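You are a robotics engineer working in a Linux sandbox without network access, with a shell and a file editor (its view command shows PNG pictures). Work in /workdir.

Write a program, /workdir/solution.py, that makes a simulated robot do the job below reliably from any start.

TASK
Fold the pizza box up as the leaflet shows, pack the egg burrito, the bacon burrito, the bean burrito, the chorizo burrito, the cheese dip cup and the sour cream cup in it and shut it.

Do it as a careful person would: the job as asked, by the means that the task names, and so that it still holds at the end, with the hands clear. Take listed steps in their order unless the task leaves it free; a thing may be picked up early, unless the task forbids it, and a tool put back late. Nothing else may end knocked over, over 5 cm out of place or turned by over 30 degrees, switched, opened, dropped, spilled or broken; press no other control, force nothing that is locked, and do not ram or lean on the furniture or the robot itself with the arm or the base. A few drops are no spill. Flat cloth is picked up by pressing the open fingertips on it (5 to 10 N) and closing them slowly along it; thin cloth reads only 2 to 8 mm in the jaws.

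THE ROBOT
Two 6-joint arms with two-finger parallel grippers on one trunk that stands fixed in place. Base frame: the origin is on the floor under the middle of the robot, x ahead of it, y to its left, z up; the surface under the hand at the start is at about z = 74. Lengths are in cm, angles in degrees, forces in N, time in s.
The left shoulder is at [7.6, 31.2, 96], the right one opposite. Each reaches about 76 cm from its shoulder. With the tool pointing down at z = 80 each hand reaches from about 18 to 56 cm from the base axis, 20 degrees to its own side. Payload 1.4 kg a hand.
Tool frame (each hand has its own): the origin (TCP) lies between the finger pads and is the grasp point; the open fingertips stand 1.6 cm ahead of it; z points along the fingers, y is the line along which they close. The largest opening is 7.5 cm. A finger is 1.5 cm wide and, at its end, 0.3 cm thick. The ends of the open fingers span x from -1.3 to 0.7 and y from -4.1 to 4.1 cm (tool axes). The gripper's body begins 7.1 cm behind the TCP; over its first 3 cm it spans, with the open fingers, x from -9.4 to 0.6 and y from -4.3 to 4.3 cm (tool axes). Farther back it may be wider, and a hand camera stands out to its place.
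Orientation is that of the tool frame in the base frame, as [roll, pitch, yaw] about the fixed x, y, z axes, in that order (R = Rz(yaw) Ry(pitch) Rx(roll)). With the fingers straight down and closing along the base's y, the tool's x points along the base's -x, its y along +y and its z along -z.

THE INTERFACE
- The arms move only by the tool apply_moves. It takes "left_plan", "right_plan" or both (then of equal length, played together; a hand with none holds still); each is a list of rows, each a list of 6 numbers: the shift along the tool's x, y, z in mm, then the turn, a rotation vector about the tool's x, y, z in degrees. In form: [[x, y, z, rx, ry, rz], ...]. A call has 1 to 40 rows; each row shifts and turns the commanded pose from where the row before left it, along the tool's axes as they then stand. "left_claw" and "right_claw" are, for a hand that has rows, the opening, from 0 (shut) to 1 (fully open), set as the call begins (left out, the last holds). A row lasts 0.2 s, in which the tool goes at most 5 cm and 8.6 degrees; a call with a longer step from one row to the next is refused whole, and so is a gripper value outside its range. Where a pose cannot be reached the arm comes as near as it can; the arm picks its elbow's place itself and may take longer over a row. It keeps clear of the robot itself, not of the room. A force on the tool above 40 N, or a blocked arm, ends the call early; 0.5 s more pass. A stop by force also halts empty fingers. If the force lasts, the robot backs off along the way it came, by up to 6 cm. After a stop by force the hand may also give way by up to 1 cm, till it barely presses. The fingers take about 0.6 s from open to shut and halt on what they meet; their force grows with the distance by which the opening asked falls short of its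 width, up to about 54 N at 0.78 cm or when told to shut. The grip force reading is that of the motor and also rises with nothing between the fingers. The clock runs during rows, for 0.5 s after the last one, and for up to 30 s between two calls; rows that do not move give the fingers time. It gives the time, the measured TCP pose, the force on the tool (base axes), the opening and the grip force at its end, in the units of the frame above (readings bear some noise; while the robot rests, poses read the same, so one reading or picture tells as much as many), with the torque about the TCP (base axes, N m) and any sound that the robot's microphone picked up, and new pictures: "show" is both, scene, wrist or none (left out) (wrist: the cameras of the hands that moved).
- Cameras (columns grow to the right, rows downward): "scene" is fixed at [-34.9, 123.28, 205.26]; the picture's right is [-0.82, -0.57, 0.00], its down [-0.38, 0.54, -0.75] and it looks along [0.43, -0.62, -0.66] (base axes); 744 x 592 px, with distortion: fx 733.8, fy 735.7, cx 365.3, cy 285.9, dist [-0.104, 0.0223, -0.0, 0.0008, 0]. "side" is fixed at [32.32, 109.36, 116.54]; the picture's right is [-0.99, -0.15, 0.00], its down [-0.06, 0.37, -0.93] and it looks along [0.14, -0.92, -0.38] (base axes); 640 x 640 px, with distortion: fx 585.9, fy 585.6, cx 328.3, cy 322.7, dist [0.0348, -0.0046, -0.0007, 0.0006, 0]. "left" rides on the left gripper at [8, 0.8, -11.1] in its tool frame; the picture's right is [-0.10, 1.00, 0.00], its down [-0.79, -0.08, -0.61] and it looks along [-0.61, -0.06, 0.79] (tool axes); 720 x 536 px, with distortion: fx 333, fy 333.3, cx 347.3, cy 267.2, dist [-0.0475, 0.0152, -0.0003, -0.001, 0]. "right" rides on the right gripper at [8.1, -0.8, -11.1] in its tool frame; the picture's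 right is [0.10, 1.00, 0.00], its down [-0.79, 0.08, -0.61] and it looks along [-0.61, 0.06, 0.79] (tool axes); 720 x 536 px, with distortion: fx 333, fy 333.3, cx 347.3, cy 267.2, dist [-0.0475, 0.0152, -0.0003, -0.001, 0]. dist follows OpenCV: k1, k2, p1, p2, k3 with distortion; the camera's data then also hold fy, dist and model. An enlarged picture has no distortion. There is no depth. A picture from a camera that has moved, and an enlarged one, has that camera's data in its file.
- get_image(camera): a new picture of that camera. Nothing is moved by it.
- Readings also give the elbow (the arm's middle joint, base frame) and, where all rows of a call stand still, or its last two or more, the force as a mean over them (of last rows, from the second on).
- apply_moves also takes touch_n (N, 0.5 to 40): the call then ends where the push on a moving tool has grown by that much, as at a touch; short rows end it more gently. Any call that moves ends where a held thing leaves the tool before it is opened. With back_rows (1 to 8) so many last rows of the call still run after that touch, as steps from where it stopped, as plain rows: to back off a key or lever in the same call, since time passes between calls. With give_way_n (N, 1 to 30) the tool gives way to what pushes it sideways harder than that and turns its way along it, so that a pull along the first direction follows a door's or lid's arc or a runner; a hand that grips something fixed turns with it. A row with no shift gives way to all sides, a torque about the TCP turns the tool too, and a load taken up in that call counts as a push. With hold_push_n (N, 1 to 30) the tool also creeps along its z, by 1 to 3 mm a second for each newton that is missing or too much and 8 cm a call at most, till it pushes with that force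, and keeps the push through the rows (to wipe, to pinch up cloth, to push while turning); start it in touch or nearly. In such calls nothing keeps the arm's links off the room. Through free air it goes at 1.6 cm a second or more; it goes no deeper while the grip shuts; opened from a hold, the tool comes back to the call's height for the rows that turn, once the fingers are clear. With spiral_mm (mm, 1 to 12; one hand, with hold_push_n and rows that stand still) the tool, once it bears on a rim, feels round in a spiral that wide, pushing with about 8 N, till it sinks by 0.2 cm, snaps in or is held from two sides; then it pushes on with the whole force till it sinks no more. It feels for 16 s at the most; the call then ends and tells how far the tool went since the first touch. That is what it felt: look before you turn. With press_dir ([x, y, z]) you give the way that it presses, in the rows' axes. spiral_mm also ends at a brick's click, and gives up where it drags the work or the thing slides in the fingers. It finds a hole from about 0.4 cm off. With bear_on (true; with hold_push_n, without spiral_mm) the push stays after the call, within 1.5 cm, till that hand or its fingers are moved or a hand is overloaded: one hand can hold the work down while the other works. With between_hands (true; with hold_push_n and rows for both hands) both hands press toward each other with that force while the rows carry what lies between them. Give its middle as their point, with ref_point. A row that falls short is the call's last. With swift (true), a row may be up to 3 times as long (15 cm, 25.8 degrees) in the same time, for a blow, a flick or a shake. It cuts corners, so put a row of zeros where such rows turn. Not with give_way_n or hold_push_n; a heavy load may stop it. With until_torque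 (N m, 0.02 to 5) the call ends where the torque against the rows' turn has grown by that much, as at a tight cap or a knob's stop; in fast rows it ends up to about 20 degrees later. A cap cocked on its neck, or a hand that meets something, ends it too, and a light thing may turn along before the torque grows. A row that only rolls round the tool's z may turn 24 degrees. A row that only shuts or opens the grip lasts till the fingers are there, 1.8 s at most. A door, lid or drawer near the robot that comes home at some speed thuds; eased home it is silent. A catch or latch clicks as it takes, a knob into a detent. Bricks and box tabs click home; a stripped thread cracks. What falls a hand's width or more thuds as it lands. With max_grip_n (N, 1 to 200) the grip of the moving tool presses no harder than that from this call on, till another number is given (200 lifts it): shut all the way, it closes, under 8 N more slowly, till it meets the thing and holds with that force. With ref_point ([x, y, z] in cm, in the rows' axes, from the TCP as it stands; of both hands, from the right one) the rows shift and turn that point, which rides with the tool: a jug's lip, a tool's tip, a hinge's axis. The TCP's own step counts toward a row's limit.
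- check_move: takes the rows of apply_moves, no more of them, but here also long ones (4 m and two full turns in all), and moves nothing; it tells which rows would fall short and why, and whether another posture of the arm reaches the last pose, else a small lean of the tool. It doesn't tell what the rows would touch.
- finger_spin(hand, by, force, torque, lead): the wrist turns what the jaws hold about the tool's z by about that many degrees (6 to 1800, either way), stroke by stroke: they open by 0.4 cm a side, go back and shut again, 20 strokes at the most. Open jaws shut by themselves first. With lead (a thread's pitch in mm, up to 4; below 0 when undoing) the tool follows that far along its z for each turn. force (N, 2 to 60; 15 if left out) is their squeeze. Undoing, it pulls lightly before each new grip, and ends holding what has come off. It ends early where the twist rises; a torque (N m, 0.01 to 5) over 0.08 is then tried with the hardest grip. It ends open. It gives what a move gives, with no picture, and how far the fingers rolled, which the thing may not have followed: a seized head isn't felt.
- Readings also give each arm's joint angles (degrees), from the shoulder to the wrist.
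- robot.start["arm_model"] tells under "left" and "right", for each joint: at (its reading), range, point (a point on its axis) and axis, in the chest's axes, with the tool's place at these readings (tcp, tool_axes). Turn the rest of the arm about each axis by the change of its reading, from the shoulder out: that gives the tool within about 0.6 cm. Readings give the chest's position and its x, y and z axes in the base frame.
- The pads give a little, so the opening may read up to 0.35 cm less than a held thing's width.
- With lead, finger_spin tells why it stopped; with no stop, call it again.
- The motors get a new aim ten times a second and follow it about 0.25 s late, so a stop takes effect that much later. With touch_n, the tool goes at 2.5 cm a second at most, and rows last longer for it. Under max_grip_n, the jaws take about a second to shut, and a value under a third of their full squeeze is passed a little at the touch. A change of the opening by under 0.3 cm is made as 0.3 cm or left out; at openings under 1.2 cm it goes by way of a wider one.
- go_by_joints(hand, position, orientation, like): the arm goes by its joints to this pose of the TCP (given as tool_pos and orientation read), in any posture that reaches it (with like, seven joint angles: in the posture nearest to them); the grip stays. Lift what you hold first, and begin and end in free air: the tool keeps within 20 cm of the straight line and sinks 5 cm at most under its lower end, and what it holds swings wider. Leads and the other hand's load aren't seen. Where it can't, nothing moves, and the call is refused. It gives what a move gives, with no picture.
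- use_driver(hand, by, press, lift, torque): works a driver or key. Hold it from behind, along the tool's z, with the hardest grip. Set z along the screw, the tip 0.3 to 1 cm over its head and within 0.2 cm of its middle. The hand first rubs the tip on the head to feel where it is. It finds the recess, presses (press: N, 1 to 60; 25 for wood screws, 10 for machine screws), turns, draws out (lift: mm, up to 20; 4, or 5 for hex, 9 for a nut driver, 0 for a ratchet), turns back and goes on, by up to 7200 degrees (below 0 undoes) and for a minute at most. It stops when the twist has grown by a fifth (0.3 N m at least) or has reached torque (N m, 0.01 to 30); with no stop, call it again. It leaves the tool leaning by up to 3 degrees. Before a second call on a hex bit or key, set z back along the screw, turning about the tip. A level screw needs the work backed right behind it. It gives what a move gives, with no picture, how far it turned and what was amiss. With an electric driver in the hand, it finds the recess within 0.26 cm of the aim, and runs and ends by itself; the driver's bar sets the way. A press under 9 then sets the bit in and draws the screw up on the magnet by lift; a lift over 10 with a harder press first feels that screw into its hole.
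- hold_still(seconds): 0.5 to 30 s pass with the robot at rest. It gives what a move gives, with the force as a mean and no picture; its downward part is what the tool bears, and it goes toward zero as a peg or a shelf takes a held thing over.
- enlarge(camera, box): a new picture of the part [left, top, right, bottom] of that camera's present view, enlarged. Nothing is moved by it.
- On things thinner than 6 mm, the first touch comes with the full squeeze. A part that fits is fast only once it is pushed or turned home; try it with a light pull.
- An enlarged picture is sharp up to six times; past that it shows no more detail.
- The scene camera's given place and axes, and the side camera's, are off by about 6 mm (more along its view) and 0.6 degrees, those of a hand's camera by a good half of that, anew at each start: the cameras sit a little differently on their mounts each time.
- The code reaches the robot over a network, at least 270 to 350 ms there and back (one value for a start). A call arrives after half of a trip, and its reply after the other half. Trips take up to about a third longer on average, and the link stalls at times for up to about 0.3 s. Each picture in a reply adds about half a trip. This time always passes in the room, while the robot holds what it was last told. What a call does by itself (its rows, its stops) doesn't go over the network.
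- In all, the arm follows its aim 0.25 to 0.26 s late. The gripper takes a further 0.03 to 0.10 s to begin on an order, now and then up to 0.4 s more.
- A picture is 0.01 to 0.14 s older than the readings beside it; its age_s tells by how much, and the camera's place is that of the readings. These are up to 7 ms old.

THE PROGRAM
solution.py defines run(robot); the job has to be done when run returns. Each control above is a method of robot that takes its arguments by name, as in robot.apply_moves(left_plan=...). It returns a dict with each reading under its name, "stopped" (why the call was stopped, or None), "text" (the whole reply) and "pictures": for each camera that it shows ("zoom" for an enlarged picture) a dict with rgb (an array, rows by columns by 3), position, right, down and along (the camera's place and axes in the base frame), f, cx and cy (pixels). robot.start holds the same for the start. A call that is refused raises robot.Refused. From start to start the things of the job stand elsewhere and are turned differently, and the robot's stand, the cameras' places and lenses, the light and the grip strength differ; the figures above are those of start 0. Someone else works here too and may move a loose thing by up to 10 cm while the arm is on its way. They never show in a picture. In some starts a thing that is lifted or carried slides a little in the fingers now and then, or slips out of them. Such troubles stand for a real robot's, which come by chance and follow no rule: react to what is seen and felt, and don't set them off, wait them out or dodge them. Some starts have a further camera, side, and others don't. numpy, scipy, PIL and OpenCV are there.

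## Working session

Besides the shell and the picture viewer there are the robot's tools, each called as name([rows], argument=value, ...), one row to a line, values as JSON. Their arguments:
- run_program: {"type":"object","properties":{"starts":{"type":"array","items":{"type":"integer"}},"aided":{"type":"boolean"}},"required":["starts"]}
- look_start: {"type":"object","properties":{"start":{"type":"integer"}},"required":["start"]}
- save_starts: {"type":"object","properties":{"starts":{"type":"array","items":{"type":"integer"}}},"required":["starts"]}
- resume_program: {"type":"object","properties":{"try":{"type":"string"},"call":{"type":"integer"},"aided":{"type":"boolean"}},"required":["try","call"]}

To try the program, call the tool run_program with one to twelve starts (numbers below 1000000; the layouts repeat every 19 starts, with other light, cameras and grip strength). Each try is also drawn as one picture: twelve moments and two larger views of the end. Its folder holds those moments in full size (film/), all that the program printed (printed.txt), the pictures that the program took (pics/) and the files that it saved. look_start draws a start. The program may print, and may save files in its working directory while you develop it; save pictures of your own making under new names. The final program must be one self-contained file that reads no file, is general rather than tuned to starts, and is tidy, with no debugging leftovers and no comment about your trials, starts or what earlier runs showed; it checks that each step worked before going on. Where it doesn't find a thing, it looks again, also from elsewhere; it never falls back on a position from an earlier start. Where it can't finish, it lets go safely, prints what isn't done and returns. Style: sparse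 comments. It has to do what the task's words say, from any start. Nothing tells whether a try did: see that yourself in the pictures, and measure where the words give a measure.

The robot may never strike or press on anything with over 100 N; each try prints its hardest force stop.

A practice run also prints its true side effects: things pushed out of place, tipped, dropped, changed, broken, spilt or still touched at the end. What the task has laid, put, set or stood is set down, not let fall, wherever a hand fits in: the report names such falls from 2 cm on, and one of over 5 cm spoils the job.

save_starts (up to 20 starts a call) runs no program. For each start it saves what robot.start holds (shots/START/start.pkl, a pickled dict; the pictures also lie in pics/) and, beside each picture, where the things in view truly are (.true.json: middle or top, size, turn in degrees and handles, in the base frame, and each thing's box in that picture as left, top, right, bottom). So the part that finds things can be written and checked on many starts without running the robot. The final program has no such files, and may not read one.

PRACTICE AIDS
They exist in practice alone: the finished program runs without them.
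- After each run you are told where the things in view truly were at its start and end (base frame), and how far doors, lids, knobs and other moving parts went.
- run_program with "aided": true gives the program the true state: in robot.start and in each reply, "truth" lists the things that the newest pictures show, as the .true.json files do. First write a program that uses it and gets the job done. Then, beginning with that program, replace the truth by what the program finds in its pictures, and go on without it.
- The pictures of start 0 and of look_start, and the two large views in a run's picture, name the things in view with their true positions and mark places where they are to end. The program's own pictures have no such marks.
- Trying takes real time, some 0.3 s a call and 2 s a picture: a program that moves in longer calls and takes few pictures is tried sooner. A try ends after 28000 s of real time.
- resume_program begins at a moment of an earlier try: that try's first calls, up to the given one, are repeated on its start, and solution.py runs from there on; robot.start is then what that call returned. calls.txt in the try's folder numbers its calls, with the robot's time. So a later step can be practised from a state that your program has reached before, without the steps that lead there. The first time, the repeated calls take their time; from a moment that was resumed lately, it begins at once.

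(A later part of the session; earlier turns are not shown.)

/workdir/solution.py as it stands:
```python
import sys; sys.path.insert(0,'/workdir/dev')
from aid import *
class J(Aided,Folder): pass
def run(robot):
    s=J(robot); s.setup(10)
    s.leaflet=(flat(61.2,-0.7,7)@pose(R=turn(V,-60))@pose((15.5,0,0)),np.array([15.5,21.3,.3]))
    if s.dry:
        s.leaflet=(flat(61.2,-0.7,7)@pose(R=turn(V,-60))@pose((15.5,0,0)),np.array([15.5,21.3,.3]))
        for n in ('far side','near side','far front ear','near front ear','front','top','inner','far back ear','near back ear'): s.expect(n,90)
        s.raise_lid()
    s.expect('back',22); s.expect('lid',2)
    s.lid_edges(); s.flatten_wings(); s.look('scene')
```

```bash
cd /workdir; cat dev/aid.py dev/lab.py dev/dry.py dev/lg.sh dev/m dev/py dev/mk.py; cat runs/066_start10/calls.txt | tail -80
```

```text
"""practice harness: logging, truth, resume"""
import sys,pickle,glob,time,builtins,copy,traceback
sys.path.insert(0,'/workdir/dev')
import core
from core import *
np.set_printoptions(suppress=True,precision=1,linewidth=200)
TN={'far side':'right side','near side':'left side','far front ear':'right front ear','far back ear':'right back ear','near front ear':'left front ear','near back ear':'left back ear','front':'front wall','top':'wall top','inner':'inner wall','back':'back wall','lid':'lid','far wing':'right lid wing','near wing':'left lid wing','flap':'lid flap'}
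SHORT={n:''.join(w[0] for w in n.split()) if ' ' in n else n for n in NAMES}
_log=open('log.txt','w'); _txt=open('text.txt','w')
def log(*a): builtins.print(*a,file=_log,flush=True)
core.print=lambda *a,**k:(log('PRINT',*a),builtins.print(*a,**k))
def fmt(angles,least=1.5): return ' '.join(f'{SHORT[n]}={a:.0f}' for n,a in zip(NAMES,angles) if abs(a)>least)
class Spy:
    def __init__(s,robot):
        s.r=robot; s.start=robot.start; s.Refused=robot.Refused; s.n=0; s.truth={}; s.fresh=set(); s.take(robot.start); s.cell=None; s.t=robot.start['t']
    def take(s,r):
        if r.get('truth'): s.fresh={t['name'] for t in r['truth']}
        for t in r.get('truth') or []: s.truth[t['name']]=t
        s.t=r.get('t',getattr(s,'t',0)) or getattr(s,'t',0)
    def __getattr__(s,name):
        def call(**k):
            r=getattr(s.r,name)(**k); s.n+=1; s.take(r); builtins.print('#',s.n,name,r['text'],file=_txt,flush=True)
            if name=='apply_moves':
                extra=[l for l in r['text'].split('\n') if l and not l.startswith(('left_','right_','t:','chest','head','left joints','right joints','stops so far'))]
                if extra: log('   TXT',s.n,extra)
            return r
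        return call
    def state(s):
        t=s.truth.get('pizza box')
        if not t: return None,None
        return np.array([*t['centre'][:2],74,0,0,t['yaw']],float),np.array([s.truth.get('pizza box '+TN.get(n,''),{}).get('now',0) for n in NAMES],float)
    def items(s): return {n:np.array([*t['centre'][:2],t.get('yaw',0)],float) for n,t in s.truth.items() if n in SIZES}
class Logged:
    quiet=False; tag=''
    def __init__(s,robot,resume=None):
        s.spy=Spy(robot); s.old=None
        if robot.start['t']>0:
            for f in sorted(glob.glob('/workdir/runs/*/state.pkl'))[::-1]:
                S=[]; fh=open(f,'rb')
                try:
                    while 1: S.append(pickle.load(fh))
                except EOFError: pass
                c=[x for x in S if x[0]<=robot.start['t']+.06]
                if c and robot.start['t']-c[-1][0]<8 and all(norm(robot.start[b.name+'_tool_pos']-pos(b.reading))<.3 for b in c[-1][2]['arms']):
                    s.old=c[-1]; log('resumed from',f,c[-1][1]); break
            else: log('resumed without state')
        super().__init__(s.spy); s.spy.cell=s
        if s.old:
            for a,b in zip(s.arms,s.old[2]['arms']): b.__dict__={**a.__dict__,**b.__dict__}
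            s.__dict__.update(s.old[2])
        s.spy.n+=resume or 0
        s.fh=open('state.pkl','wb')
    def take_over(s,arm):
        if not s.old or hasattr(s,'fh'): super().take_over(arm)
    def save(s):
        pickle.dump((s.spy.t,s.spy.n,{k:v for k,v in s.__dict__.items() if k not in('robot','spy','fh','tag','quiet','old')}),s.fh); s.fh.flush()
    def move(s,arm,*a,**k):
        ok=super().move(arm,*a,**k); s.save(); f=sys._getframe(1); names=[]
        while f and len(names)<2: names.append(f'{f.f_code.co_name}:{f.f_lineno}'); f=f.f_back
        if not s.quiet:
            B=inverse(s.box) if s.place is not None else np.eye(4)
            log(f"#{s.spy.n} {'<'.join(names)} {arm.name[0]} tip={at(B@arm.pose,TIP)} F={rot(B)@arm.force()} w={arm.opening:.2f} g={arm.grip:.0f}"+('' if ok else ' STOP'))
        return ok
    def record(s,camera,picture,**more):
        arm=getattr(s,camera,None); p=dict(picture); p['rgb']=cv2.imencode('.png',p['rgb'])[1]
        pickle.dump(dict(n=s.spy.n,camera=camera,picture=p,reading=arm and arm.reading,shift=arm and arm.shift,opening=arm and arm.opening,force=arm and arm.force(),truth=s.spy.state(),fresh=s.spy.fresh,items=s.spy.items(),raw=s.spy.truth.get('pizza box'),**more),open(f'look_{s.spy.n:04d}.pkl','wb'))
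def load(run,pat='*'):
    for f in sorted(glob.glob(f'/workdir/runs/{run}*/look_{pat}.pkl')):
        d=pickle.load(open(f,'rb')); d['picture']['rgb']=cv2.imdecode(d['picture']['rgb'],1); d['file']=f; yield d
CAL={10:dict(left=([.96,-1.88,2.63,-3.64,.51,-1.37],(-.4,-.2,.5)),right=([.57,.61,-.55,1.06,3.03,1.09],(-.1,.5,-.1)))}
class Aided(Logged):
    def setup(s,start=None):
        if start in CAL:
            for a in s.arms: a.offsets,a.shift=map(np.array,CAL[start][a.name])
        s.dry=type(s.spy.r).__name__=='Mock'; s.items=s.items or s.spy.items()
        if s.place is None: s.place,s.angles=s.spy.state()
    def look(s,arm,*a,**k):
        c=getattr(arm,'name',arm); p=s.robot.get_image(camera=c)['pictures'][c]
        if s.dry: return
        s.record(c,p,place=s.place.copy(),angles=s.angles.copy(),offsets=getattr(arm,'offsets',None)); pl,an=s.spy.state(); t=s.spy.truth['pizza box']
        if t['tilt']<2: s.place=pl
        elif s.angle('back')<s.angle('lid')+20 and abs(s.place[3])>1:
            s.place=pl; s.place[3]=-t['tilt']; s.place[2]=t['centre'][2]-.15
        s.items.update({n:x for n,x in s.spy.items().items() if n in s.spy.fresh and n in s.items})
        for i,n in enumerate(NAMES):
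            if 'pizza box '+TN.get(n,'') in s.spy.fresh: s.angles[i]=an[i]
        if 'pizza box lid' in s.spy.fresh and 'pizza box back wall' not in s.spy.fresh and t['tilt']<2:
            b=np.arange(0,100,.2); k=at(inverse(s.box),s.spy.truth['pizza box lid']['centre']); l=s.angle('lid')
            s.expect('back',b[np.hypot(10.66+5.5*cos(b)+10.15*cos(b+l)-k[1],.15+5.5*sin(b)+10.15*sin(b+l)-k[2]).argmin()])
        log(f'#{s.spy.n} LOOK',c[0],fmt(s.angles),t['centre'],t['yaw'],t['tilt']); s.save()
    def choose(s,arm,ways,*a,**k):
        b,sc=super().choose(arm,ways,*a,**k); f=sys._getframe(1)
        if f.f_code.co_name=='pick_way': f=f.f_back
        if getattr(s,'mute',0): return b,sc
        R=rot(ways[b,min(1,ways.shape[1]-1)]); log(f'   choose {f.f_code.co_name} {arm.name[0]} {sc:.1f} z={np.round(R[:,2],2).tolist()} x={np.round(R[:,0],2).tolist()}'); return b,sc
    def best_spot(s,*a):
        s.mute=1; r=super().best_spot(*a); s.mute=0; log('   spot',r); return r
"""offline planning helper"""
import sys; sys.path.insert(0,'/workdir/dev')
from core import *
np.set_printoptions(suppress=True,precision=1,linewidth=200)
class Off(Packer):
    def __init__(s,place,up=(),**angles):
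        s.left,s.right=s.arms=Arm('left'),Arm('right'); s.items={}; s.leaflet=None; s.angles=np.zeros(len(NAMES)); s.random=np.random.default_rng(0)
        s.place=np.array([place[0],place[1],74,0,0,place[2]],float)
        for a in s.arms: a.aim=a.reading=pose((27,46*a.side,100),DOWN)
        for n in up: s.expect(n,90)
        for n,a in angles.items(): s.expect(n.replace('_',' '),a)
    def why(s,arm,way,opening=0,skip=()):
        q,slack=arm.joints(way); m,r=arm.balls(q,opening)
        print('q',q[[0,len(q)//2,-1]].round().tolist()); print('slack',slack); print('bar',block_gap(m,r,CROSSBAR)); print('table',(m[...,4:,2]-r[4:]).min(-1)-74)
        for n,b in zip([n for n in NAMES if n not in skip],s.panel_blocks(skip)):
            g=block_gap(m[...,FINGER_BALLS:,:],r[FINGER_BALLS:],b)
            if g.min()<1: print(n,g)
TRAY=('far side','near side','far front ear','near front ear','front','top','inner','far back ear','near back ear')
def leaf(x,y,a): return (flat(x,y,a)@pose(R=turn(V,-60))@pose((15.5,0,0)),np.array([15.5,21.3,.3]))
import sys,pickle,json,glob,os,runpy,time,numpy as np
from scipy.spatial.transform import Rotation as Rot
sys.path.insert(0,'/workdir/dev')
os.makedirs('/tmp/dry',exist_ok=True); os.chdir('/tmp/dry')
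from rect import truth
n=sys.argv[1]
class Mock:
    Refused=Exception; dry=True
    def __init__(s):
        s.start=pickle.load(open(f'/workdir/shots/{n}/start.pkl','rb')); T=truth(n); s.c={}; s.k=0; s.rows=0
        if len(sys.argv)>2: x,y,a=map(float,sys.argv[2:5]); T['pizza box'].update(centre=[x,y,74.1],yaw=a)
        s.start['truth']=list(T.values()); s.r=dict(s.start); s.r['text']=''; s.r['stopped']=None; s.r.pop('truth')
    def apply_moves(s,**k):
        s.r=dict(s.r)
        for h in('left','right'):
            if h+'_plan' not in k: continue
            p,R=s.c.get(h) or (np.array(s.r[h+'_tool_pos']),Rot.from_euler('xyz',s.r[h+'_orientation'],degrees=True).as_matrix())
            assert 1<=len(k[h+'_plan'])<=40
            for r in k[h+'_plan']:
                assert np.linalg.norm(r[:3])<=50 and np.linalg.norm(r[3:])<=8.6,('step',h,r)
                p=p+R@np.array(r[:3])/10; R=R@Rot.from_rotvec(r[3:],degrees=True).as_matrix()
            s.c[h]=(p,R); s.rows+=len(k[h+'_plan'])+4
            s.r[h+'_tool_pos']=list(p); s.r[h+'_orientation']=list(Rot.from_matrix(R).as_euler('xyz',degrees=True))
            s.k+=1; s.r[h+'_wrist_torque']=R@[(-1)**s.k*.8,0,0]
            if h+'_claw' in k: s.r[h+'_gripper_width']=k[h+'_claw']*7.5
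        return s.r
    def get_image(s,camera): return dict(s.r,pictures={camera:s.start['pictures'].get(camera,s.start['pictures']['scene'])})
    def go_by_joints(s,**k): return s.r
    def hold_still(s,seconds): return s.r
m=Mock(); t=time.time(); runpy.run_path('/workdir/solution.py')['run'](m); print('dry ok',m.k,'calls',round(m.rows*.2),'s sim',round(time.time()-t),'s cpu')
#!/bin/bash
d=$(ls -d /workdir/runs/* | tail -1); [ -n "$1" ] && d=$(ls -d /workdir/runs/$1* | tail -1)
echo $d; sed 's/\[ */[/g; s/  */ /g; s/:[0-9]*</</' $d/log.txt | grep -v "${2:-travel<}" | cut -c1-190
#!/usr/bin/env python3
# usage: m [run] [first:last] [cols] [width]  -> /tmp/a.png from look_*.pkl
import sys,glob,pickle,cv2,numpy as np
sys.path.insert(0,'/workdir/dev')
from viz import sheet,label
a=sys.argv[1:]+[None]*4
d=sorted(glob.glob(f'/workdir/runs/{a[0] if a[0] not in(None,"-") else ""}*'))[-1]
lo,hi=map(int,(a[1] or '0:9999').split(':')); ims=[]
for f in sorted(glob.glob(d+'/look_*.pkl')):
    n=int(f[-8:-4])
    if lo<=n<=hi:
        x=pickle.load(open(f,'rb')); ims.append(label(np.ascontiguousarray(cv2.imdecode(x['picture']['rgb'],1)[...,::-1]),f"{n} {x['camera'][0]}"))
sheet(ims,int(a[2] or 4),int(a[3] or 360)); print(d,len(ims))
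#!/bin/bash
PYTHONPATH=$PYTHONPATH:/workdir/dev python3 "$@"
import glob,sys
open('/workdir/dev/core.py','w').write('\n\n'.join(open(f).read() for f in sorted(glob.glob('/workdir/dev/src/*.py'))))
258 471.7 s apply_moves
259 472.0 s get_image
260 477.2 s apply_moves
261 478.3 s go_by_joints
262 479.4 s go_by_joints
263 483.1 s apply_moves
264 486.5 s apply_moves
265 486.9 s get_image
266 490.2 s apply_moves
267 490.5 s get_image
268 492.4 s apply_moves
269 496.2 s apply_moves
270 496.5 s get_image
271 500.0 s apply_moves
272 500.3 s get_image
273 503.2 s apply_moves
274 505.0 s apply_moves
275 506.5 s apply_moves
276 506.8 s get_image
277 510.1 s apply_moves
278 513.6 s apply_moves
279 514.0 s get_image
280 518.1 s apply_moves
281 518.5 s get_image
282 520.3 s apply_moves
283 524.0 s apply_moves
284 524.3 s get_image
285 527.8 s apply_moves
286 528.1 s get_image
287 531.0 s apply_moves
288 532.9 s apply_moves
289 534.4 s apply_moves
290 534.7 s get_image
291 541.0 s apply_moves
292 541.4 s get_image
293 543.2 s apply_moves
294 546.3 s apply_moves
295 546.6 s get_image
296 551.3 s apply_moves
297 551.7 s get_image
298 554.5 s apply_moves
299 556.4 s apply_moves
300 557.9 s apply_moves
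301 558.2 s get_image
302 568.7 s apply_moves
303 570.2 s apply_moves
304 572.0 s apply_moves
305 573.3 s apply_moves
306 577.3 s apply_moves
307 582.0 s apply_moves
308 591.6 s apply_moves
309 591.9 s get_image
310 593.4 s apply_moves
311 594.6 s apply_moves
312 595.9 s apply_moves
313 597.1 s apply_moves
314 600.0 s apply_moves
315 600.3 s get_image
316 603.0 s apply_moves
317 603.3 s get_image
318 605.7 s apply_moves
319 607.2 s apply_moves
320 608.8 s apply_moves
321 609.2 s get_image
322 617.3 s apply_moves
323 617.6 s get_image
324 619.1 s apply_moves
325 620.4 s apply_moves
326 623.2 s apply_moves
327 623.5 s get_image
328 626.2 s apply_moves
329 626.5 s get_image
330 629.2 s apply_moves
331 630.6 s apply_moves
332 632.3 s apply_moves
333 632.7 s get_image
334 637.1 s apply_moves
335 640.9 s apply_moves
336 641.2 s get_image
337 641.8 s get_image
```

```bash
cd /workdir; cat dev/ops.py
```

```text
from lib0 import *
Z=74.0; ZOOM=[]
def low(h,p,R):
    c,r=balls(h,p,R); return (c[2:,2]-r[2:]).min()-Z
def margin(h,p,R,F=(0,0,0),at=None):
    pc,Rc=loaded(h,p,R,np.asarray(F,float),at)
    return min(ik(h,p,R)[1],ik(h,pc,Rc)[1],5*min(bar(h,p,R),bar(h,pc,Rc)),10*low(h,p,R)+10)
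def park(b,h):
    sg=1 if h=='left' else -1; p,R=b.meas(h)
    travel(b,h,np.array([30,42.*sg,95]),Rz(az_of(h,[30,42*sg]))@DOWN)
def easy(h,p,R,m=3,shift=9):
    """the pose, leaning outward as far as the arm needs"""
    A=Rz(az_of(h,p))
    for a in range(0,61,3):
        Q=A@Ry(-a)@A.T@R; o=p+[min(shift,max(0,3-bar(h,p,Q))),0,0]
        if ik(h,o,Q)[1]>m: return o,Q
    return p,R
def rise(h,p,R,z):
    return [easy(h,p+up*dz,R,shift=max(0,dz-5)*.4) for dz in np.linspace(0,z-p[2],int((z-p[2])/3)+2)[1:]] if z>p[2] else []
def travel(b,h,p1,R1,z=88,**kw):
    """up, over by joint interpolation, down"""
    A=[b.cmd[h]]+rise(h,*b.cmd[h],z); Cc=rise(h,p1,R1,z)[::-1]+[(p1,R1)]
    qa,qc=ik(h,*A[-1])[0],ik(h,*Cc[0])[0]
    n=int(max(np.abs(qa-qc).max()/7,np.linalg.norm(A[-1][0]-Cc[0][0])/4))+1
    b.go(**{h:A[1:]+[(*easy(h,*fk(h,qa+(qc-qa)*i/n)[:2],m=0),1) for i in range(1,n)]+Cc},**kw)
def bearable(h,p,R,F,at):
    """the command for as much of F as the arm can bear here, and that share"""
    q=ik(h,p,R)[0]
    for k in np.arange(1,-.01,-.05):
        pc,Rc=loaded(h,p,R,np.asarray(F,float)*k,at); qc,m=ik(h,pc,Rc)
        if np.linalg.norm(pc-p)<12 and m>1 and bar(h,pc,Rc)>.3 and np.abs(qc-q)[3:].max()<10: break
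    return pc,Rc,k
def plan_crease(H0,d,hands,span=(-7,-3.5,0,3.5,7),rmax=45):
    ax=np.cross(d,up); o=[]
    for h in hands:
        for s in span:
            H=H0+ax*s
            for sg in (1,-1):
                for lam in range(-30,31,5):
                    R0=frame(-up,y=sg*d)@Ry(lam); m=99; k=1
                    for rho,w,ins,N in ((-12,6.4,-1.6,0),(-3,5.85,.3,25),(18,5.5,0,24),(rmax,5.2,0,9),(0,0,0,8),(45,0,0,5)):
                        R=rotv(ax*rho)@R0; P=H-d*ins; p=P-R@[0,-sg*w/2,1.6]
                        m=min(m,margin(h,p,R))
                        if m>0: k=min(k,bearable(h,p,R,-up*N,P)[2])
                    o.append((float(round(min(m,6)+k*20*(m>0)-abs(lam)*.05-abs(s)*.1,1)),h,s,sg,lam,round(m),float(round(k,2))))
    o.sort(reverse=True); print('plan',o[0]); return o[0][:5]
def crease(b,H0,d,L,hands,N=25,rmax=45,then=None,**kw):
    ax=np.cross(d,up); _,h,s,sg,lam=plan_crease(H0,d,hands,rmax=rmax,**kw); H=H0+ax*s
    C=h[0]+'c'; R0=frame(-up,y=sg*d)@Ry(lam); cx=-.3-np.sign(lam)*.7
    def pose(P,w,rho,N,share=1,n=None,Fin=0):
        R=rotv(ax*rho)@R0; p=P-R@[cx,-sg*w/2,1.6]
        o=bearable(h,p,R,-up*N-d*Fin,P+R@[0,sg*w/2*(1-share),0])[:2]; return (*o,n) if n else o
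    def width(): return b.last[h+'_gripper_width']
    def inner(z=None):
        p,R=b.meas(h); P=p+R@[cx,-sg*width()/2,1.6]
        return P if z is None else np.array([*P[:2],z[2]])
    def roll(): return np.degrees(np.arcsin(sg*b.meas(h)[1][2,1]))
    def look(): b.pic(h); b.angles()
    def go(*way,c=None,**k): b.go(**{h:list(way)},**({} if c is None else {C:c/7.5}),**k)
    w=L+.9; r0=-12; P=H+d*(L+1.1-w)+up*1.3
    travel(b,h,*pose(P+up*1.2,w,r0,0),**{C:w/7.5},max_grip_n=200)
    e=P+up*1.2-inner(); e[2]=0; P0=P+e*.7
    go(pose(P0-up*1.,w,r0,0,n=6),pose(P0-up*.5,w,r0,3,0,2),tag='touch')
    P=inner(); P0=P.copy(); f=2.5
    for i in range(4):
        go(pose(P0-d*1.8,w,r0,3,0,6 if i==0 else 3,f),tag='slide'); moved=(P0-inner())@d
        if moved>1.5: break
        f+=min(1.2,(2.-moved)*1.2)
    look()
    P=inner(); lo=None; r0=-6; P=P-up*np.radians(6)*w
    for i in range(12):
        go(pose(P,w,r0,N,0,8 if i==0 else 1,2),tag='press'); tq=sg*(b.meas(h)[1].T@b.last[h+'_wrist_torque'])[0]
        print('   level',round(r0,1),round(roll()-r0,1),round(tq,2))
        if tq>-.1 and lo is not None: break
        if tq<-.3: lo=r0
        st=-2. if lo is None else 1.2 if tq<-.55 else .5
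        r0+=st; P=P-up*np.radians(st)*w/2
    r0-=max(0,tq-.1)
    go(pose(P,w-.2,r0,N,0,4,2),c=0,max_grip_n=7,tag='nip')
    P=inner(P); w=width()
    go(pose(P,w,r0,N,.1,3,3),pose(P+d*.2,w-.2,r0+3,N,1,5,4),pose(P+d*(w-L),L,r0+27,N-1,1,8,3),c=0,max_grip_n=15,tag='lift'); look()
    rho=27
    for it in range(5):
        P=inner(P); w=6.2 if it else 7.2
        go(pose(P,w,r0+rho,14,1,2,-1),pose(P,w,r0-2,20,1,rho//7+1),c=w,max_grip_n=200,tag='back')
        go(pose(P,5.4,r0,23,1,3),c=0,max_grip_n=16 if it==0 else 24,tag='close'); look()
        if width()<1.5: break
        if width()>5.6: P=inner(P); go(pose(P+d*.4,5.3,r0,23,1,3,1),c=5.0,max_grip_n=200,tag='seat')
        P=inner(P); w=width()+.25; rho=rmax
        go(pose(P,w,r0+18,21,1,5),pose(P,w,r0+rmax,14,1,7,-1),c=0,max_grip_n=18 if it==0 else 24,tag='up'); look()
        if b.last[h+'_gripper_force']<4: print('MISSED'); p,R=b.meas(h); go((p,R,5),*rise(h,p,R,82)); look(); return None
        if width()<3.9: break
    P=inner(P)
    go(pose(P,0,r0+rmax,12,1,4),c=0,max_grip_n=40,tag='pinch'); look(); P=inner(P)
    go(pose(P,0,r0+49,5,1,4),tag='over'); look()
    go(pose(P,0,r0,0,1,8),tag='ease')
    if then:
        b.pic(h); W,B=b.box(); c,yaw=then; T=Rz(yaw)@B.T; p,R=b.cmd[h]
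        go((np.array([*c,74])+T@(p-W(0,0,0))+up*.4,T@R),v=1.5,w=3,tag='carry')
    p,R=b.cmd[h]; go((p,R,2),*rise(h,p,R,84),c=5.5,tag='off'); look()
    return h

def tcp(P,R,off=(0,0,1.6)): return np.asarray(P,float)-R@np.asarray(off,float),R
def other(h): return 'left' if h=='right' else 'right'
def stances(h,P,tilts=(0,12,24,36),rolls=(0,45,-45,90,-90)):
    return [(t,lean(az_of(h,P),t,r)) for t in tilts for r in rolls]
def press(b,h,spots,N,avoid):
    """hold the card down at one of the spots, clear of the other hand's poses"""
    o=[]
    for i,P in enumerate(spots):
        for az in range(0,360,45):
            for t in (0,12,24):
                for r in range(0,360,45):
                    if t==0 and az: continue
                    R=lean(az,t,r); p,_=tcp(P,R); m=margin(h,p,R)
                    if m<3: continue
                    pc,Rc,k=bearable(h,p,R,-up*N,P)
                    g=min(gap(*((x,a) if h=='left' else (a,x))) for a in avoid for x in ((p,R),(pc,Rc)))
                    o.append((min(m,10)*.3+min(g,8)+k*15-t*.05-i*.3,i,R,m,g,k))
    sc,i,R,m,g,k=max(o,key=lambda t:t[0]); P=spots[i]; print('press',i,round(m),round(g,1),round(k,2))
    travel(b,h,*tcp(P+up*1.5,R),**{h[0]+'c':0},max_grip_n=200)
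    b.go(**{h:[(*tcp(P-up*.7,R),4),(*bearable(h,*tcp(P,R),-up*N,P)[:2],6)]},tag='hold')
def release(b,h):
    p,R=b.meas(h); b.go(**{h:[(p,R,4),*rise(h,p,R,84)]},tag='release')
def ear_path(b,h,su,sv,top=142):
    W,B=b.box(); H=W(su*10.9,sv*10.3,4.); e=B[:,1]*sv; o=[]
    for sg,r in ((1,3.6),(-1,4.1)):
        for t in (0,6,12,18):
            T=rotv(-B[:,1]*t*np.sign(B[:,0]@(H-[6,30 if h=='left' else -30,0]))); way=[]
            for th in np.linspace(0,top,15):
                Q=Rz(th*su*sv); way.append((H+Q@e*r,T@Q@frame(-up,x=-sg*e)))
            o.append((min(8,*(margin(h,*x) for x in way))-t*.15+sg*.2,sg,t,way))
    m,sg,t,way=max(o,key=lambda x:x[0]); print('ear',h,su,sv,round(m,1),sg,t)
    return way
def ear(b,h,su,sv,top=142):
    way=ear_path(b,h,su,sv,top); C=h[0]+'c'; W,B=b.box(); p,R=way[0]
    travel(b,h,p+B[:,0]*su*.6,R,z=84,**{C:.6},max_grip_n=200); b.pic(h)
    b.go(**{h:[(p,R,3)],C:0},max_grip_n=25,tag='pinch'); b.pic(h); b.angles()
    b.go(**{h:way},tag='ear'); b.pic(h); b.angles()
    b.go(**{h:way[:7:-1]},tag='back'); p,R=way[8]
    b.go(**{h:[(p,R,2),*rise(h,p,R,84)],C:.35},max_grip_n=200,tag='out'); b.pic(h); b.angles()

def pair(h,x,a): return gap(*((x,a) if h=='left' else (a,x)))
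def grip_wall(b,h,spots,avoid,N=12):
    """pinch an upright wall at one of the spots (point on the wall, outward normal, how far out it leans there)"""
    o=[]
    for i,(P,n,out) in enumerate(spots):
        for sg in (1,-1):
            for lam in range(-35,36,7):
                R=frame(-up,y=sg*n)@Ry(lam); m=min(margin(h,P,R),margin(h,P+up*4,R))
                if m<2: continue
                pc,Rc,k=bearable(h,P,R,-up*N,P)
                g=min([9]+[pair(h,x,a) for a in avoid for x in ((P,R),(pc,Rc))])
                o.append((min(m,10)*.3+min(g,6)+k*10-abs(lam)*.05-i*.3,i,R,m,g,k,sg,lam))
    sc,i,R,m,g,k,sg,lam=max(o,key=lambda t:t[0]); P,n,out=spots[i]; print('grip',i,round(m),round(g,1),round(k,2),sg,lam); C=h[0]+'c'
    travel(b,h,P+n*out+up*4.5,R,**{C:.6},max_grip_n=200)
    b.go(**{h:[(P+n*out,R,4)]}); b.pic(h)
    b.go(**{h:[(P,R,6)],C:0},max_grip_n=45,tag='grip')
    return P,R
def bear(h,P,R,N=12,n=5): return (*bearable(h,P,R,-up*N,P)[:2],n)
def front_plan(b,h):
    W,B=b.box(); v=B[:,1]; ax=B[:,0]
    def dirn(a): return -v*np.cos(np.radians(a))+up*np.sin(np.radians(a))
    H=W(0,-10.65,.15)
    def grip(phi,psi): return H+dirn(phi)*5.8+dirn(psi)*3.9
    path=[(38,60),(50,66),(60,73),(70,82),(80,92),(90,102),(96,110)]
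    def Rof(psi,sg,l): return rotv(ax*(90-psi))@frame(-up,y=v*sg)@Ry(l)
    sg,l=max(((sg,l) for sg in (1,-1) for l in (-20,-10,0,10,20)),key=lambda c:min(8,*(margin(h,*tcp(H+dirn(f)*r,Rof(45,*c),(0,-c[0]*3.5,1.6))) for f,r in ((5,13),(40,8),(90,4))))-abs(c[1])*.1)
    return H,dirn,grip,path,(lambda s:Rof(s,sg,l)),sg
def front_up(b,h):
    W,B=b.box(); v=B[:,1]; C=h[0]+'c'; g=other(h)
    H,dirn,grip,path,Rof,sg=front_plan(b,h)
    G,RG=grip_wall(b,g,[(W(su*10.6,vv,3.3),B[:,0]*su,.6) for vv in (5,8) for su in (-1,1)],[(W(0,-9,4),Rof(90)),(W(0,-7,10),Rof(90))])
    b.pic('scene'); b.angles()
    R=Rof(45); P=H-v*13.4+up*2.3; off=(-.3,-sg*3.5,1.6)
    travel(b,h,*tcp(P,R,off),**{C:7/7.5},max_grip_n=200)
    b.go(**{g:[(G+up*6,RG,6)]},tag='tilt'); b.pic(h); b.pic('side'); b.angles()
    b.go(**{h:[tip(h,P+v*3.6,R,v*1.5,6,off)]},tag='slide'); b.pic(h)
    b.go(**{g:[(G,RG,6),bear(g,G,RG)]},tag='down'); b.pic(h); b.pic('side'); b.angles()
    for fs in (((20,9.5,1,2.5),(30,8.8,.7,3),(40,8,.5,3.5)),((55,7.3,0,4),(70,6.9,0,4.5),(82,6.7,0,4.5),(91,6.7,0,4.5))):
        b.go(**{h:[tip(h,H+dirn(f)*r,R,-dirn(f)*c+dirn(f+90)*t,4,off) for f,r,c,t in fs]},tag='lift'); b.pic(h); b.pic('side'); b.angles()
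    p=b.cmd[h][0]
    b.go(**{h:[(p-v*7-up*.5,R,6),easy(h,p-v*11+up*4,R)]},tag='off'); b.pic(h); b.angles()
    if b.truth['pizza box front wall']['now']<30: raise RuntimeError('front')
    return G,RG
def upright(b,g,G,RG,a=12,N=12):
    W,B=b.box(); su=np.sign((G-W(0,0))@B[:,0]); T=rotv(-B[:,1]*su*a); O=G-up*3.2
    b.go(**{g:[bear(g,O+T@(G-O),T@RG,N)]},tag='upright')
def front_over(b,h,G,RG):
    W,B=b.box(); v=B[:,1]; ax=B[:,0]; C=h[0]+'c'; g=other(h); su=np.sign((G-W(0,0))@ax)
    def at(y,z): return W(0,-10.65+y,z)
    def arc(a,r=4.6): return at(.3+r*np.sin(np.radians(a)),5.8+r*np.cos(np.radians(a)))
    def nrm(a): return v*np.cos(np.radians(a))-up*np.sin(np.radians(a))
    def Rof(t,sg,l): return rotv(ax*t)@frame(-up,y=v*sg)@Ry(l)
    sg,l=max(((sg,l) for sg in (1,-1) for l in (-20,-10,0,10,20)),key=lambda c:min(8,*(margin(h,at(y,z),Rof(t,*c)) for y,z,t in ((-12,9,15),(2,9,15),(0,3,0))))-abs(c[1])*.1)
    def pose(P,F,t=15,w=6.6,n=3): return tip(h,P,Rof(t,sg,l),F,n,off=(0,sg*w/2,1.6))
    def look(): b.pic(h); b.pic('side'); b.angles()
    travel(b,h,*pose(at(-9,7.5),(0,0,0))[:2],z=90,**{C:6.6/7.5})
    b.go(**{h:[pose(at(-6,9),v*1),pose(at(-3,10),v*2),pose(arc(-8),v*3)]},tag='stop'); look()
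    upright(b,g,G,RG)
    b.go(**{h:[pose(arc(a),nrm(a)*4.5) for a in (15,35,55,75)]},tag='over'); look()
    p,R=b.meas(g); b.go(**{g:[(p,R,4)]}); b.go(**{g:[(p,R,2),*rise(g,p,R,85)],g[0]+'c':.45},max_grip_n=200,tag='leave'); look()
    G,RG=grip_wall(b,g,[(W(-su*10.6,vv,3.3),-B[:,0]*su,.8) for vv in (5,8)],[(at(0,3),Rof(0,sg,l)),b.meas(h)]); look()
    upright(b,g,G,RG); look()
    for part,w in (((90,105),6.6),((120,135),5.8),((150,),4.5)):
        b.go(**{h:[pose(arc(a),nrm(a)*5,15-(a-90)*.15,w) for a in part],C:w/7.5},tag='over'); look()
    R=Rof(0,sg,l)
    b.go(**{h:[(at(.35,3.4),R,8)],C:0},max_grip_n=40,tag='squeeze'); look()
    b.go(**{h:[(*loaded(h,at(.35,3.4),R,-up*10),6)]},tag='down'); look()
    b.go(**{h:[(at(.35,3.4),R,3),(at(.35,10),R,5)],C:.6},max_grip_n=200,tag='off'); look()
def flat_path(b,h,su,vv=-6):
    W,B=b.box(); d=-B[:,0]*su; o=[]
    pts=[(-3.6,4.2,0,0),(-1.5,4.2,.5,0),(.6,4.3,2,0),(2.4,3.8,3,-2),(3.6,2.6,2,-4),(4.1,1.4,1,-5),(4.2,.5,0,-7)]
    for az in range(0,360,45):
        for t in (0,10,20):
            for r in range(0,360,45):
                if t==0 and az: continue
                R=lean(az,t,r); P=[W(su*10.15,vv,z)+d*y for y,z,*_ in pts]
                m=min(margin(h,*tcp(x,R)) for x in (P[0],P[-1])); g=min(pair(h,tcp(x,R),b.meas(other(h))) for x in (P[0],P[3],P[-1]))
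                o.append((min(m,10)*.3+min(g,6)+R[:,2]@d*4+abs(R[:,0]@d)-t*.03,R,P))
    sc,R,P=max(o,key=lambda t:t[0])
    return [tip(h,x,R,d*fy+up*fz,3) for x,(_,_,fy,fz) in zip(P,pts)]
def flatten(b,h,su,wait=0):
    way=flat_path(b,h,su)
    travel(b,h,*way[0][:2],z=85,**{h[0]+'c':0})
    b.go(**{h:way[1:]},tag='flat'); b.pic(h); b.angles()
    if wait: b.r.hold_still(seconds=wait)
    b.go(**{h:[(*x[:2],1) for x in way[-2::-1]]},tag='back'); b.pic(h); b.angles()
def seat_plan(b,h):
    W,B=b.box(); g=other(h); v=B[:,1]; ax=B[:,0]; o=[]
    for su in (1,-1):
      for ur,ul in ((5,-6),(7.5,-6),(7.5,-8)):
        for sg in (1,-1):
          for l in (-30,-15,0,15,30):
            R=frame(-up,y=v*sg)@Ry(l); p=W(su*ur,-10.3,3.); m=margin(h,p,R)
            if m<2: continue
            for sx in (1,-1):
              for t in (0,12,24,36):
                for t2 in (0,15,30):
                  Q=rotv(-ax*t2)@rotv(-v*su*t)@frame(-up,x=v*sx); P=W(su*ul,-10.1,5.9); q,_=tcp(P,Q,(-.3,0,1.6)); m2=margin(g,q,Q)
                  if m2<2: continue
                  qc,Qc,k=bearable(g,q,Q,-up*22,P); gp=min(pair(h,(p,R),x) for x in ((q,Q),(qc,Qc)))
                  o.append((min(m,m2,8)*.3+3*min(gp,1.5)+k*10-abs(l)*.03-t*.04-t2*.05+ul*.1,p,R,P,Q,(su,ur,ul,sg,l,sx,t,t2,round(gp,1),k)))
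    r=max(o,key=lambda t:t[0]); print('seat',r[-1]); return r[1:5]

def hold_front(b,h,u=0):
    W,B=b.box()
    return grip_wall(b,h,[(W(u,-10.3,3.6),-B[:,1],0)],[])
def shift(b,h,G,RG,c,yaw):
    W,B=b.box(); T=Rz(yaw)@B.T; G1=np.array([*c,74])+T@(G-W(0,0)); R1=T@RG
    b.go(**{h:[(G+up*.3,RG,2),(G1+up*.3,R1)]},v=1.5,w=2.5,tag='shift')
    b.go(**{h:[bear(h,G1,R1,10)]}); b.pic('scene'); b.pic(h); b.angles()
    return G1,R1
def back_ear(b,h,su,wend):
    W,B=b.box(); u=B[:,0]*su; v=B[:,1]; H=W(su*10.15,10.3,2.6); C=h[0]+'c'; w=6.2
    def pos(a): a=np.radians(a); return H+4.2*(v*np.cos(a)-u*np.sin(a))+.8*(u*np.cos(a)+v*np.sin(a))+u*w/2
    def m(a): a=np.radians(a); return u*np.cos(a)+v*np.sin(a)
    Rs=[rotv(-v*t)@frame(-up,x=v*sx) for t in (-14,-7,0,7,14,21) for sx in (-1,1)]
    R=max(Rs,key=lambda R:min(8,*(min(margin(h,*tcp(pos(a),R)),2*pair(h,tcp(pos(a),R),b.meas(other(h)))) for a in (-15,90,130)))+R[2,2]*-20-R[:,0]@v*.5)
    print('ear',su,np.round(R[:,0]@v),np.round(R[:,2],2))
    def look(): b.pic(h); b.angles(1)
    travel(b,h,*tcp(pos(-15),R),z=84,**{C:w/7.5},max_grip_n=200)
    b.go(**{h:[tip(h,pos(a),R,-m(a)*1.5,2) for a in range(0,136,15)]},tag='sweep'); look()
    P=H-v*3.2-u*(wend/2-.15)
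    b.go(**{h:[(*tcp(P,R),4),(*tcp(P,R),3)],C:wend/7.5},tag='squeeze'); look()
    b.go(**{h:[(*tcp(P,R),2)],C:3/7.5}); b.go(**{h:rise(h,*tcp(P,R),84)},tag='out'); look()

def tilt_up(b,h,su,end=92):
    """tip the tray about its back crease"""
    W,B=b.box(); u=B[:,0]; O=W(0,10.66,.15); P=W(su*10.15,6.,3.4); o=[]; C=h[0]+'c'
    def at(R,a): T=rotv(-u*a); return O+T@(P-O),T@R
    for sg in (1,-1):
        for t in (15,25,35,45,55):
            R=rotv(u*t)@frame(-up,y=u*sg); o.append((min(10,*(margin(h,*at(R,a)) for a in (0,45,end))),t,sg,R))
    m,t,sg,R=max(o,key=lambda x:x[0]-abs(x[1]-45)*.01); print('tilt',m,t,sg)
    def look(): b.pic('side'); b.pic(h); b.angles(1)
    travel(b,h,P+up*5,R,**{C:.5},max_grip_n=200)
    b.go(**{h:[(P,R,4)]}); b.go(**{h:[(P,R,5)],C:0},tag='grip')
    for seq in ((10,20,30),(45,60),(75,end)):
        b.go(**{h:[(*loaded(h,*at(R,a),-up*8,O+u*su*10),4) for a in seq]},tag='tilt'); look()
    b.go(**{h:[(*at(R,a),3) for a in (75,60,45,30,15,0)]},tag='back'); look()
    b.go(**{h:[(P,R,3)],C:.5}); b.go(**{h:rise(h,P,R,85)}); look()
```

```bash
cd /workdir; dev/lg.sh 066 | tail -90; cat runs/057*/solution.py; cat runs/058*/solution.py
```

```text
/workdir/runs/066_start10
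resumed from /workdir/runs/062_start10/state.pkl 52
 spot [38.9 -5.9 -12. ]
 choose park l 2.5 z=[0.0, 0.0, -1.0] x=[-0.78, -0.62, 0.0]
#54 carry<lid_edges:781 r tip=[-2. -10.8 2.1] F=[-0.4 1.5 -10.5] w=0.88 g=39
#55 LOOK r fs=90 ns=90 ffe=90 fbe=89 nfe=90 nbe=91 front=90 top=93 inner=88 back=20 lid=2 flap=2 [39.0, -6.4, 74.4] -12.0 1
 choose pinch_way l 0.8 z=[0.39, -0.56, -0.73] x=[-0.66, -0.72, 0.19]
#57 LOOK l fs=90 ns=90 ffe=90 fbe=89 nfe=90 nbe=91 front=90 top=93 inner=87 back=20 lid=2 [39.0, -6.4, 74.4] -12.0 1
#58 pinch_fold<lid_edges:783 l tip=[-11.9 31.3 8. ] F=[-2.4 1.6 1.4] w=6.26 g=0
#59 pinch_fold<lid_edges:783 l tip=[-11.5 31.2 8.2] F=[-4.8 2.9 2.1] w=0.27 g=34
#60 LOOK l fs=90 ns=90 ffe=90 fbe=89 nfe=90 nbe=91 front=90 top=93 inner=87 back=14 lid=3 nw=42 [38.8, -6.3, 74.3] -12.0 1
#61 pinch_fold<lid_edges:783 l tip=[-8.7 30.6 10.3] F=[-0.2 0.3 1.4] w=0.24 g=33
#62 LOOK l fs=90 ns=90 ffe=90 fbe=89 nfe=90 nbe=91 front=90 top=93 inner=88 back=19 nw=101 [38.7, -6.3, 74.3] -12.0 1
#63 pinch_fold<lid_edges:783 l tip=[-10.3 30.9 10. ] F=[-1.4 0.2 1.4] w=0.24 g=32
#64 set_grip<pinch_fold:882 l tip=[-10.4 30.7 10.1] F=[-1.4 0.1 0.8] w=2.52 g=0
#65 pinch_fold<lid_edges:783 l tip=[-12.3 32.8 14.4] F=[-1.4 0.9 1.1] w=2.52 g=0
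#66 LOOK l fs=90 ns=90 ffe=90 fbe=89 nfe=90 nbe=91 front=90 top=93 inner=88 back=19 nw=52 [38.9, -6.1, 74.3] -13.0 1
 spot [38.9 -10.1 -1. ]
 choose park l 2.5 z=[0.0, 0.0, -1.0] x=[-0.78, -0.62, 0.0]
#68 carry<lid_edges:781 r tip=[3.5 -14.6 2.1] F=[-0.3 0.8 -9.4] w=0.88 g=39
#69 LOOK r fs=90 ns=90 ffe=90 fbe=88 nfe=90 nbe=91 front=90 top=92 inner=88 back=19 nw=52 [39.0, -10.4, 74.4] -1.0 1
 choose pinch_way l 0.0 z=[0.13, -0.87, -0.47] x=[-0.7, 0.25, -0.67]
#71 LOOK l fs=90 ns=90 ffe=90 fbe=88 nfe=90 nbe=91 front=90 top=92 inner=88 back=18 nw=52 [39.0, -10.4, 74.3] -1.0 1
#72 pinch_fold<lid_edges:783 l tip=[12.6 31.3 7.5] F=[-0.9 0.7 0.2] w=6.32 g=0
#73 pinch_fold<lid_edges:783 l tip=[12.2 31.1 7.9] F=[0.2 0.3 -1.2] w=0.58 g=33
#74 LOOK l fs=90 ns=90 ffe=90 fbe=88 nfe=90 nbe=91 front=90 top=92 inner=88 back=9 lid=8 fw=39 nw=52 [39.0, -10.6, 74.3] 0.0 1
#75 pinch_fold<lid_edges:783 l tip=[9.1 30.6 10.1] F=[1.2 -0.9 -0.8] w=0.48 g=32
#76 LOOK l fs=90 ns=90 ffe=90 fbe=88 nfe=90 nbe=91 front=90 top=92 inner=88 back=14 lid=5 fw=100 nw=52 [38.9, -10.8, 74.3] 1.0 1
#77 pinch_fold<lid_edges:783 l tip=[12.2 30.4 9.9] F=[1.1 0. -0.9] w=0.48 g=32
#78 set_grip<pinch_fold:882 l tip=[12.5 30.6 9.9] F=[0.2 0.1 -0.5] w=2.48 g=0
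#79 pinch_fold<lid_edges:783 l tip=[12.1 35.1 12.1] F=[-0.3 0.1 -0.2] w=2.48 g=0
#80 LOOK l fs=90 ns=90 ffe=90 fbe=88 nfe=90 nbe=91 front=90 top=92 inner=88 back=14 lid=5 fw=51 nw=52 [39.0, -10.8, 74.3] 1.0 1
 spot [39. -10.8 1. ]
 choose pinch_way l 2.1 z=[0.36, -0.88, -0.31] x=[-0.93, -0.34, -0.11]
#82 LOOK l fs=90 ns=90 ffe=90 fbe=88 nfe=90 nbe=91 front=90 top=92 inner=88 back=15 lid=2 fw=51 nw=52 [38.9, -10.7, 74.3] 0.0 1
#83 pinch_fold<lid_edges:783 l tip=[-0.1 36.9 8.9] F=[-0.7 0.2 0. ] w=4.49 g=0
#84 pinch_fold<lid_edges:783 l tip=[-0.1 36.9 8.9] F=[-1.6 0.6 0.2] w=0.24 g=33
#85 LOOK l fs=90 ns=90 ffe=90 fbe=88 nfe=90 nbe=91 front=90 top=92 inner=88 back=16 lid=2 fw=51 nw=52 flap=2 [38.9, -10.7, 74.3] 0.0 1
#86 pinch_fold<lid_edges:783 l tip=[0.4 33.9 10.1] F=[-0.5 0.3 -1.8] w=0.24 g=34
#87 LOOK l fs=90 ns=90 ffe=90 fbe=88 nfe=90 nbe=91 front=90 top=92 inner=88 back=15 lid=4 fw=51 nw=52 flap=105 [39.0, -10.7, 74.3] 0.0 1
#88 pinch_fold<lid_edges:783 l tip=[-0.6 35.6 10. ] F=[0.2 -0.2 -0.2] w=0.24 g=33
#89 set_grip<pinch_fold:882 l tip=[-0.6 35.6 10. ] F=[0.2 -0.2 -0.3] w=2.52 g=0
#90 pinch_fold<lid_edges:783 l tip=[-1.9 36.8 14.8] F=[0.2 -0.4 -1.7] w=2.52 g=0
#91 LOOK l fs=90 ns=90 ffe=90 fbe=88 nfe=90 nbe=91 front=90 top=92 inner=88 back=16 lid=2 fw=51 nw=52 flap=54 [38.9, -10.7, 74.3] 1.0 1
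 choose wing_sweep l 1.6 z=[-0.17, -0.3, -0.94] x=[-0.03, 0.95, -0.3]
 choose wing_sweep l 2.7 z=[0.25, -0.43, -0.87] x=[-0.97, -0.06, -0.25]
 choose lid_press_way r 0.3 z=[0.0, 0.41, -0.91] x=[-1.0, 0.0, 0.0]
 choose park l 2.5 z=[0.0, 0.0, -1.0] x=[-0.78, -0.62, 0.0]
#93 lift_off<flatten_wings:920 r tip=[0.6 -10.7 3.3] F=[0.3 0.9 -7.1] w=0.88 g=39
#94 set_grip<lift_off:724 r tip=[0.8 -10.6 3.6] F=[0.2 1. -8.9] w=3.98 g=0
#95 lift_off<flatten_wings:920 r tip=[0.7 -10.7 9.6] F=[0. 1. -8.5] w=3.98 g=0
#97 flatten_wings<run:12 r tip=[1.5 17.2 -0.2] F=[-0.6 3. -22.2] w=0.00 g=42
 choose wing_sweep l 1.6 z=[-0.17, -0.3, -0.94] x=[-0.03, 0.95, -0.3]
#99 LOOK l fs=89 ns=90 ffe=90 fbe=88 nfe=90 nbe=91 front=90 top=92 inner=88 back=11 fw=51 nw=52 flap=54 [39.8, -11.8, 76.2] 4.0 11
#100 settle<flatten_wings:929 l tip=[-15.7 29.7 1.5] F=[0.2 0.4 4.1] w=0.00 g=39
#101 settle<flatten_wings:929 l tip=[-15.8 29.7 1.6] F=[0.7 0.6 5.5] w=0.00 g=39
#102 settle<flatten_wings:929 l tip=[-15.2 29.4 1.9] F=[0.3 0.5 3.2] w=0.00 g=39
#103 settle<flatten_wings:929 l tip=[-15.6 29.6 2. ] F=[-0.1 0.2 0.3] w=0.00 g=40
#104 flatten_wings<run:12 l tip=[-8.8 29.6 3.6] F=[4.7 0.3 1. ] w=0.00 g=39
#105 LOOK l fs=89 ns=90 ffe=90 fbe=88 nfe=90 nbe=91 front=90 top=92 inner=88 back=11 fw=51 nw=115 flap=54 [39.7, -11.8, 76.2] 3.0 11
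#106 flatten_wings<run:12 l tip=[-6.2 29.7 1.1] F=[1.6 0.2 -5.9] w=0.00 g=39
#107 LOOK l fs=89 ns=90 ffe=90 fbe=88 nfe=90 nbe=91 front=90 top=92 inner=88 back=11 fw=51 nw=172 flap=54 [39.7, -11.8, 76.2] 3.0 11
#108 flatten_wings<run:12 l tip=[-12.7 29.7 3.1] F=[-0.2 -0.3 -2.1] w=0.00 g=39
#109 lift_off<flatten_wings:937 l tip=[-12.8 29.7 3.3] F=[-0.3 -0.1 -2. ] w=0.00 g=39
#110 lift_off<flatten_wings:937 l tip=[-12.5 29.4 9.4] F=[-0.3 0.1 -1.7] w=0.00 g=39
#111 LOOK l fs=89 ns=90 ffe=90 fbe=88 nfe=90 nbe=91 front=90 top=92 inner=88 back=11 fw=51 nw=91 flap=54 [39.7, -11.8, 76.2] 3.0 11
 choose wing_sweep l 2.7 z=[0.17, -0.3, -0.94] x=[-0.98, -0.03, -0.17]
#113 LOOK l fs=89 ns=90 ffe=90 fbe=88 nfe=90 nbe=91 front=90 top=92 inner=88 back=11 fw=51 nw=91 flap=54 [39.7, -11.8, 76.2] 3.0 11
#114 settle<flatten_wings:929 l tip=[15.7 29. 5.7] F=[-0. -0.2 -0.1] w=0.00 g=39
#115 settle<flatten_wings:929 l tip=[15.6 29. 5.5] F=[-0. -0.1 0.1] w=0.00 g=39
#116 flatten_wings<run:12 l tip=[5.1 29. 6.5] F=[0. -0. -0.2] w=0.00 g=39
#117 LOOK l fs=89 ns=90 ffe=90 fbe=88 nfe=90 nbe=91 front=90 top=92 inner=88 back=11 fw=51 nw=91 flap=54 [39.7, -11.8, 76.2] 3.0 11
#118 flatten_wings<run:12 l tip=[2.8 31.1 2.8] F=[-0.1 -0.3 -1.2] w=0.00 g=39
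#119 LOOK l fs=89 ns=90 ffe=90 fbe=88 nfe=90 nbe=91 front=90 top=92 inner=88 back=11 fw=51 nw=91 flap=54 [39.7, -11.8, 76.2] 3.0 11
#120 flatten_wings<run:12 l tip=[12.7 28.7 7. ] F=[-0. -0.1 -0.6] w=0.00 g=39
#121 lift_off<flatten_wings:937 l tip=[12.9 28.7 7.3] F=[0.2 -0.2 -1. ] w=0.00 g=39
#122 lift_off<flatten_wings:937 l tip=[12.8 28.7 13.2] F=[-0. -0.1 -0.6] w=0.00 g=39
#123 LOOK l fs=89 ns=90 ffe=90 fbe=88 nfe=90 nbe=91 front=90 top=92 inner=88 back=11 fw=51 nw=91 flap=54 [39.7, -11.8, 76.2] 3.0 11
 choose park l 2.5 z=[0.0, 0.0, -1.0] x=[-0.78, -0.62, 0.0]
#125 flatten_wings<run:12 r tip=[2.7 18.9 9.1] F=[0.5 3.3 -4.9] w=0.00 g=42
#126 LOOK r fs=89 ns=90 ffe=90 fbe=88 nfe=90 nbe=91 front=90 top=92 inner=88 back=11 fw=51 nw=91 flap=54 [39.8, -11.9, 74.1] 3.0 0
#127 LOOK s fs=89 ns=90 ffe=90 fbe=88 nfe=90 nbe=91 front=90 top=92 inner=88 back=11 fw=51 nw=91 flap=54 [39.8, -11.9, 74.1] 3.0 0
import sys; sys.path.insert(0,'/workdir/dev')
from ops import *
def run(robot):
    FROM.append('050'); b=Bot(robot); b.pic('scene'); W,B=b.box(); h='right'; g='left'; v=B[:,1]
    def look(): b.pic(h); b.angles(1)
    p,R,P,Q=seat_plan(b,h)
    b.go(right=[(*b.meas(h),3)],rc=3.5/7.5,max_grip_n=200); b.go(right=[(*b.meas(h),2)])
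    b.go(right=[(p+v*.9,R,10)]); look()
    b.go(right=[(p,R,8)],rc=.75/7.5,tag='light'); look()
    b.go(right=[(p,R,3)],tag='light'); look()
    b.go(left=[(*b.meas(g),4)]); b.go(left=[(*b.meas(g),2),*rise(g,*b.meas(g),88)],lc=.5,max_grip_n=200); look()
    W,B=b.box(); p,R,P,Q=seat_plan(b,h)
    travel(b,g,*tcp(P+up*3+B[:,0]*2,Q),lc=0)
    b.go(left=[tcp(P+up*1.5,Q,(-.3,0,1.6))]); b.pic(g); b.pic('side')
    for N in (3,8,14,20):
        b.go(left=[(*bearable(g,*tcp(P,Q,(-.3,0,1.6)),-up*N,P)[:2],6)],tag='top'); look()
    b.pic(g); b.pic('side')
    b.go(right=[(p,R,6)],rc=2/7.5,tag='open'); look()
    release(b,g); look()
    p,R=b.meas(h)
    b.go(right=[(p,R,3)],rc=.6,max_grip_n=200); b.go(right=rise(h,p,R,84),tag='off'); look()
import sys; sys.path.insert(0,'/workdir/dev')
from ops import *
def run(robot):
    FROM.append('057'); b=Bot(robot); b.pic('scene'); W,B=b.box(); h='right'; g='left'; v=B[:,1]
    def look(): b.pic(h); b.angles(1)
    park(b,g)
    P=W(0,-10.0,5.8)
    Q=max((frame(-up,x=v*s) for s in (1,-1)),key=lambda Q:margin(h,*tcp(P,Q)))
    travel(b,h,*tcp(P+up*2,Q,(-.3,0,1.6)),rc=0)
    for N in (5,15,22,27,31):
        pc,Rc,k=bearable(h,*tcp(P,Q,(-.3,0,1.6)),-up*N,P)
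        b.go(right=[(pc,Rc,5)],tag=f'top{N*k:.0f}'); look()
    release(b,h); look()
```

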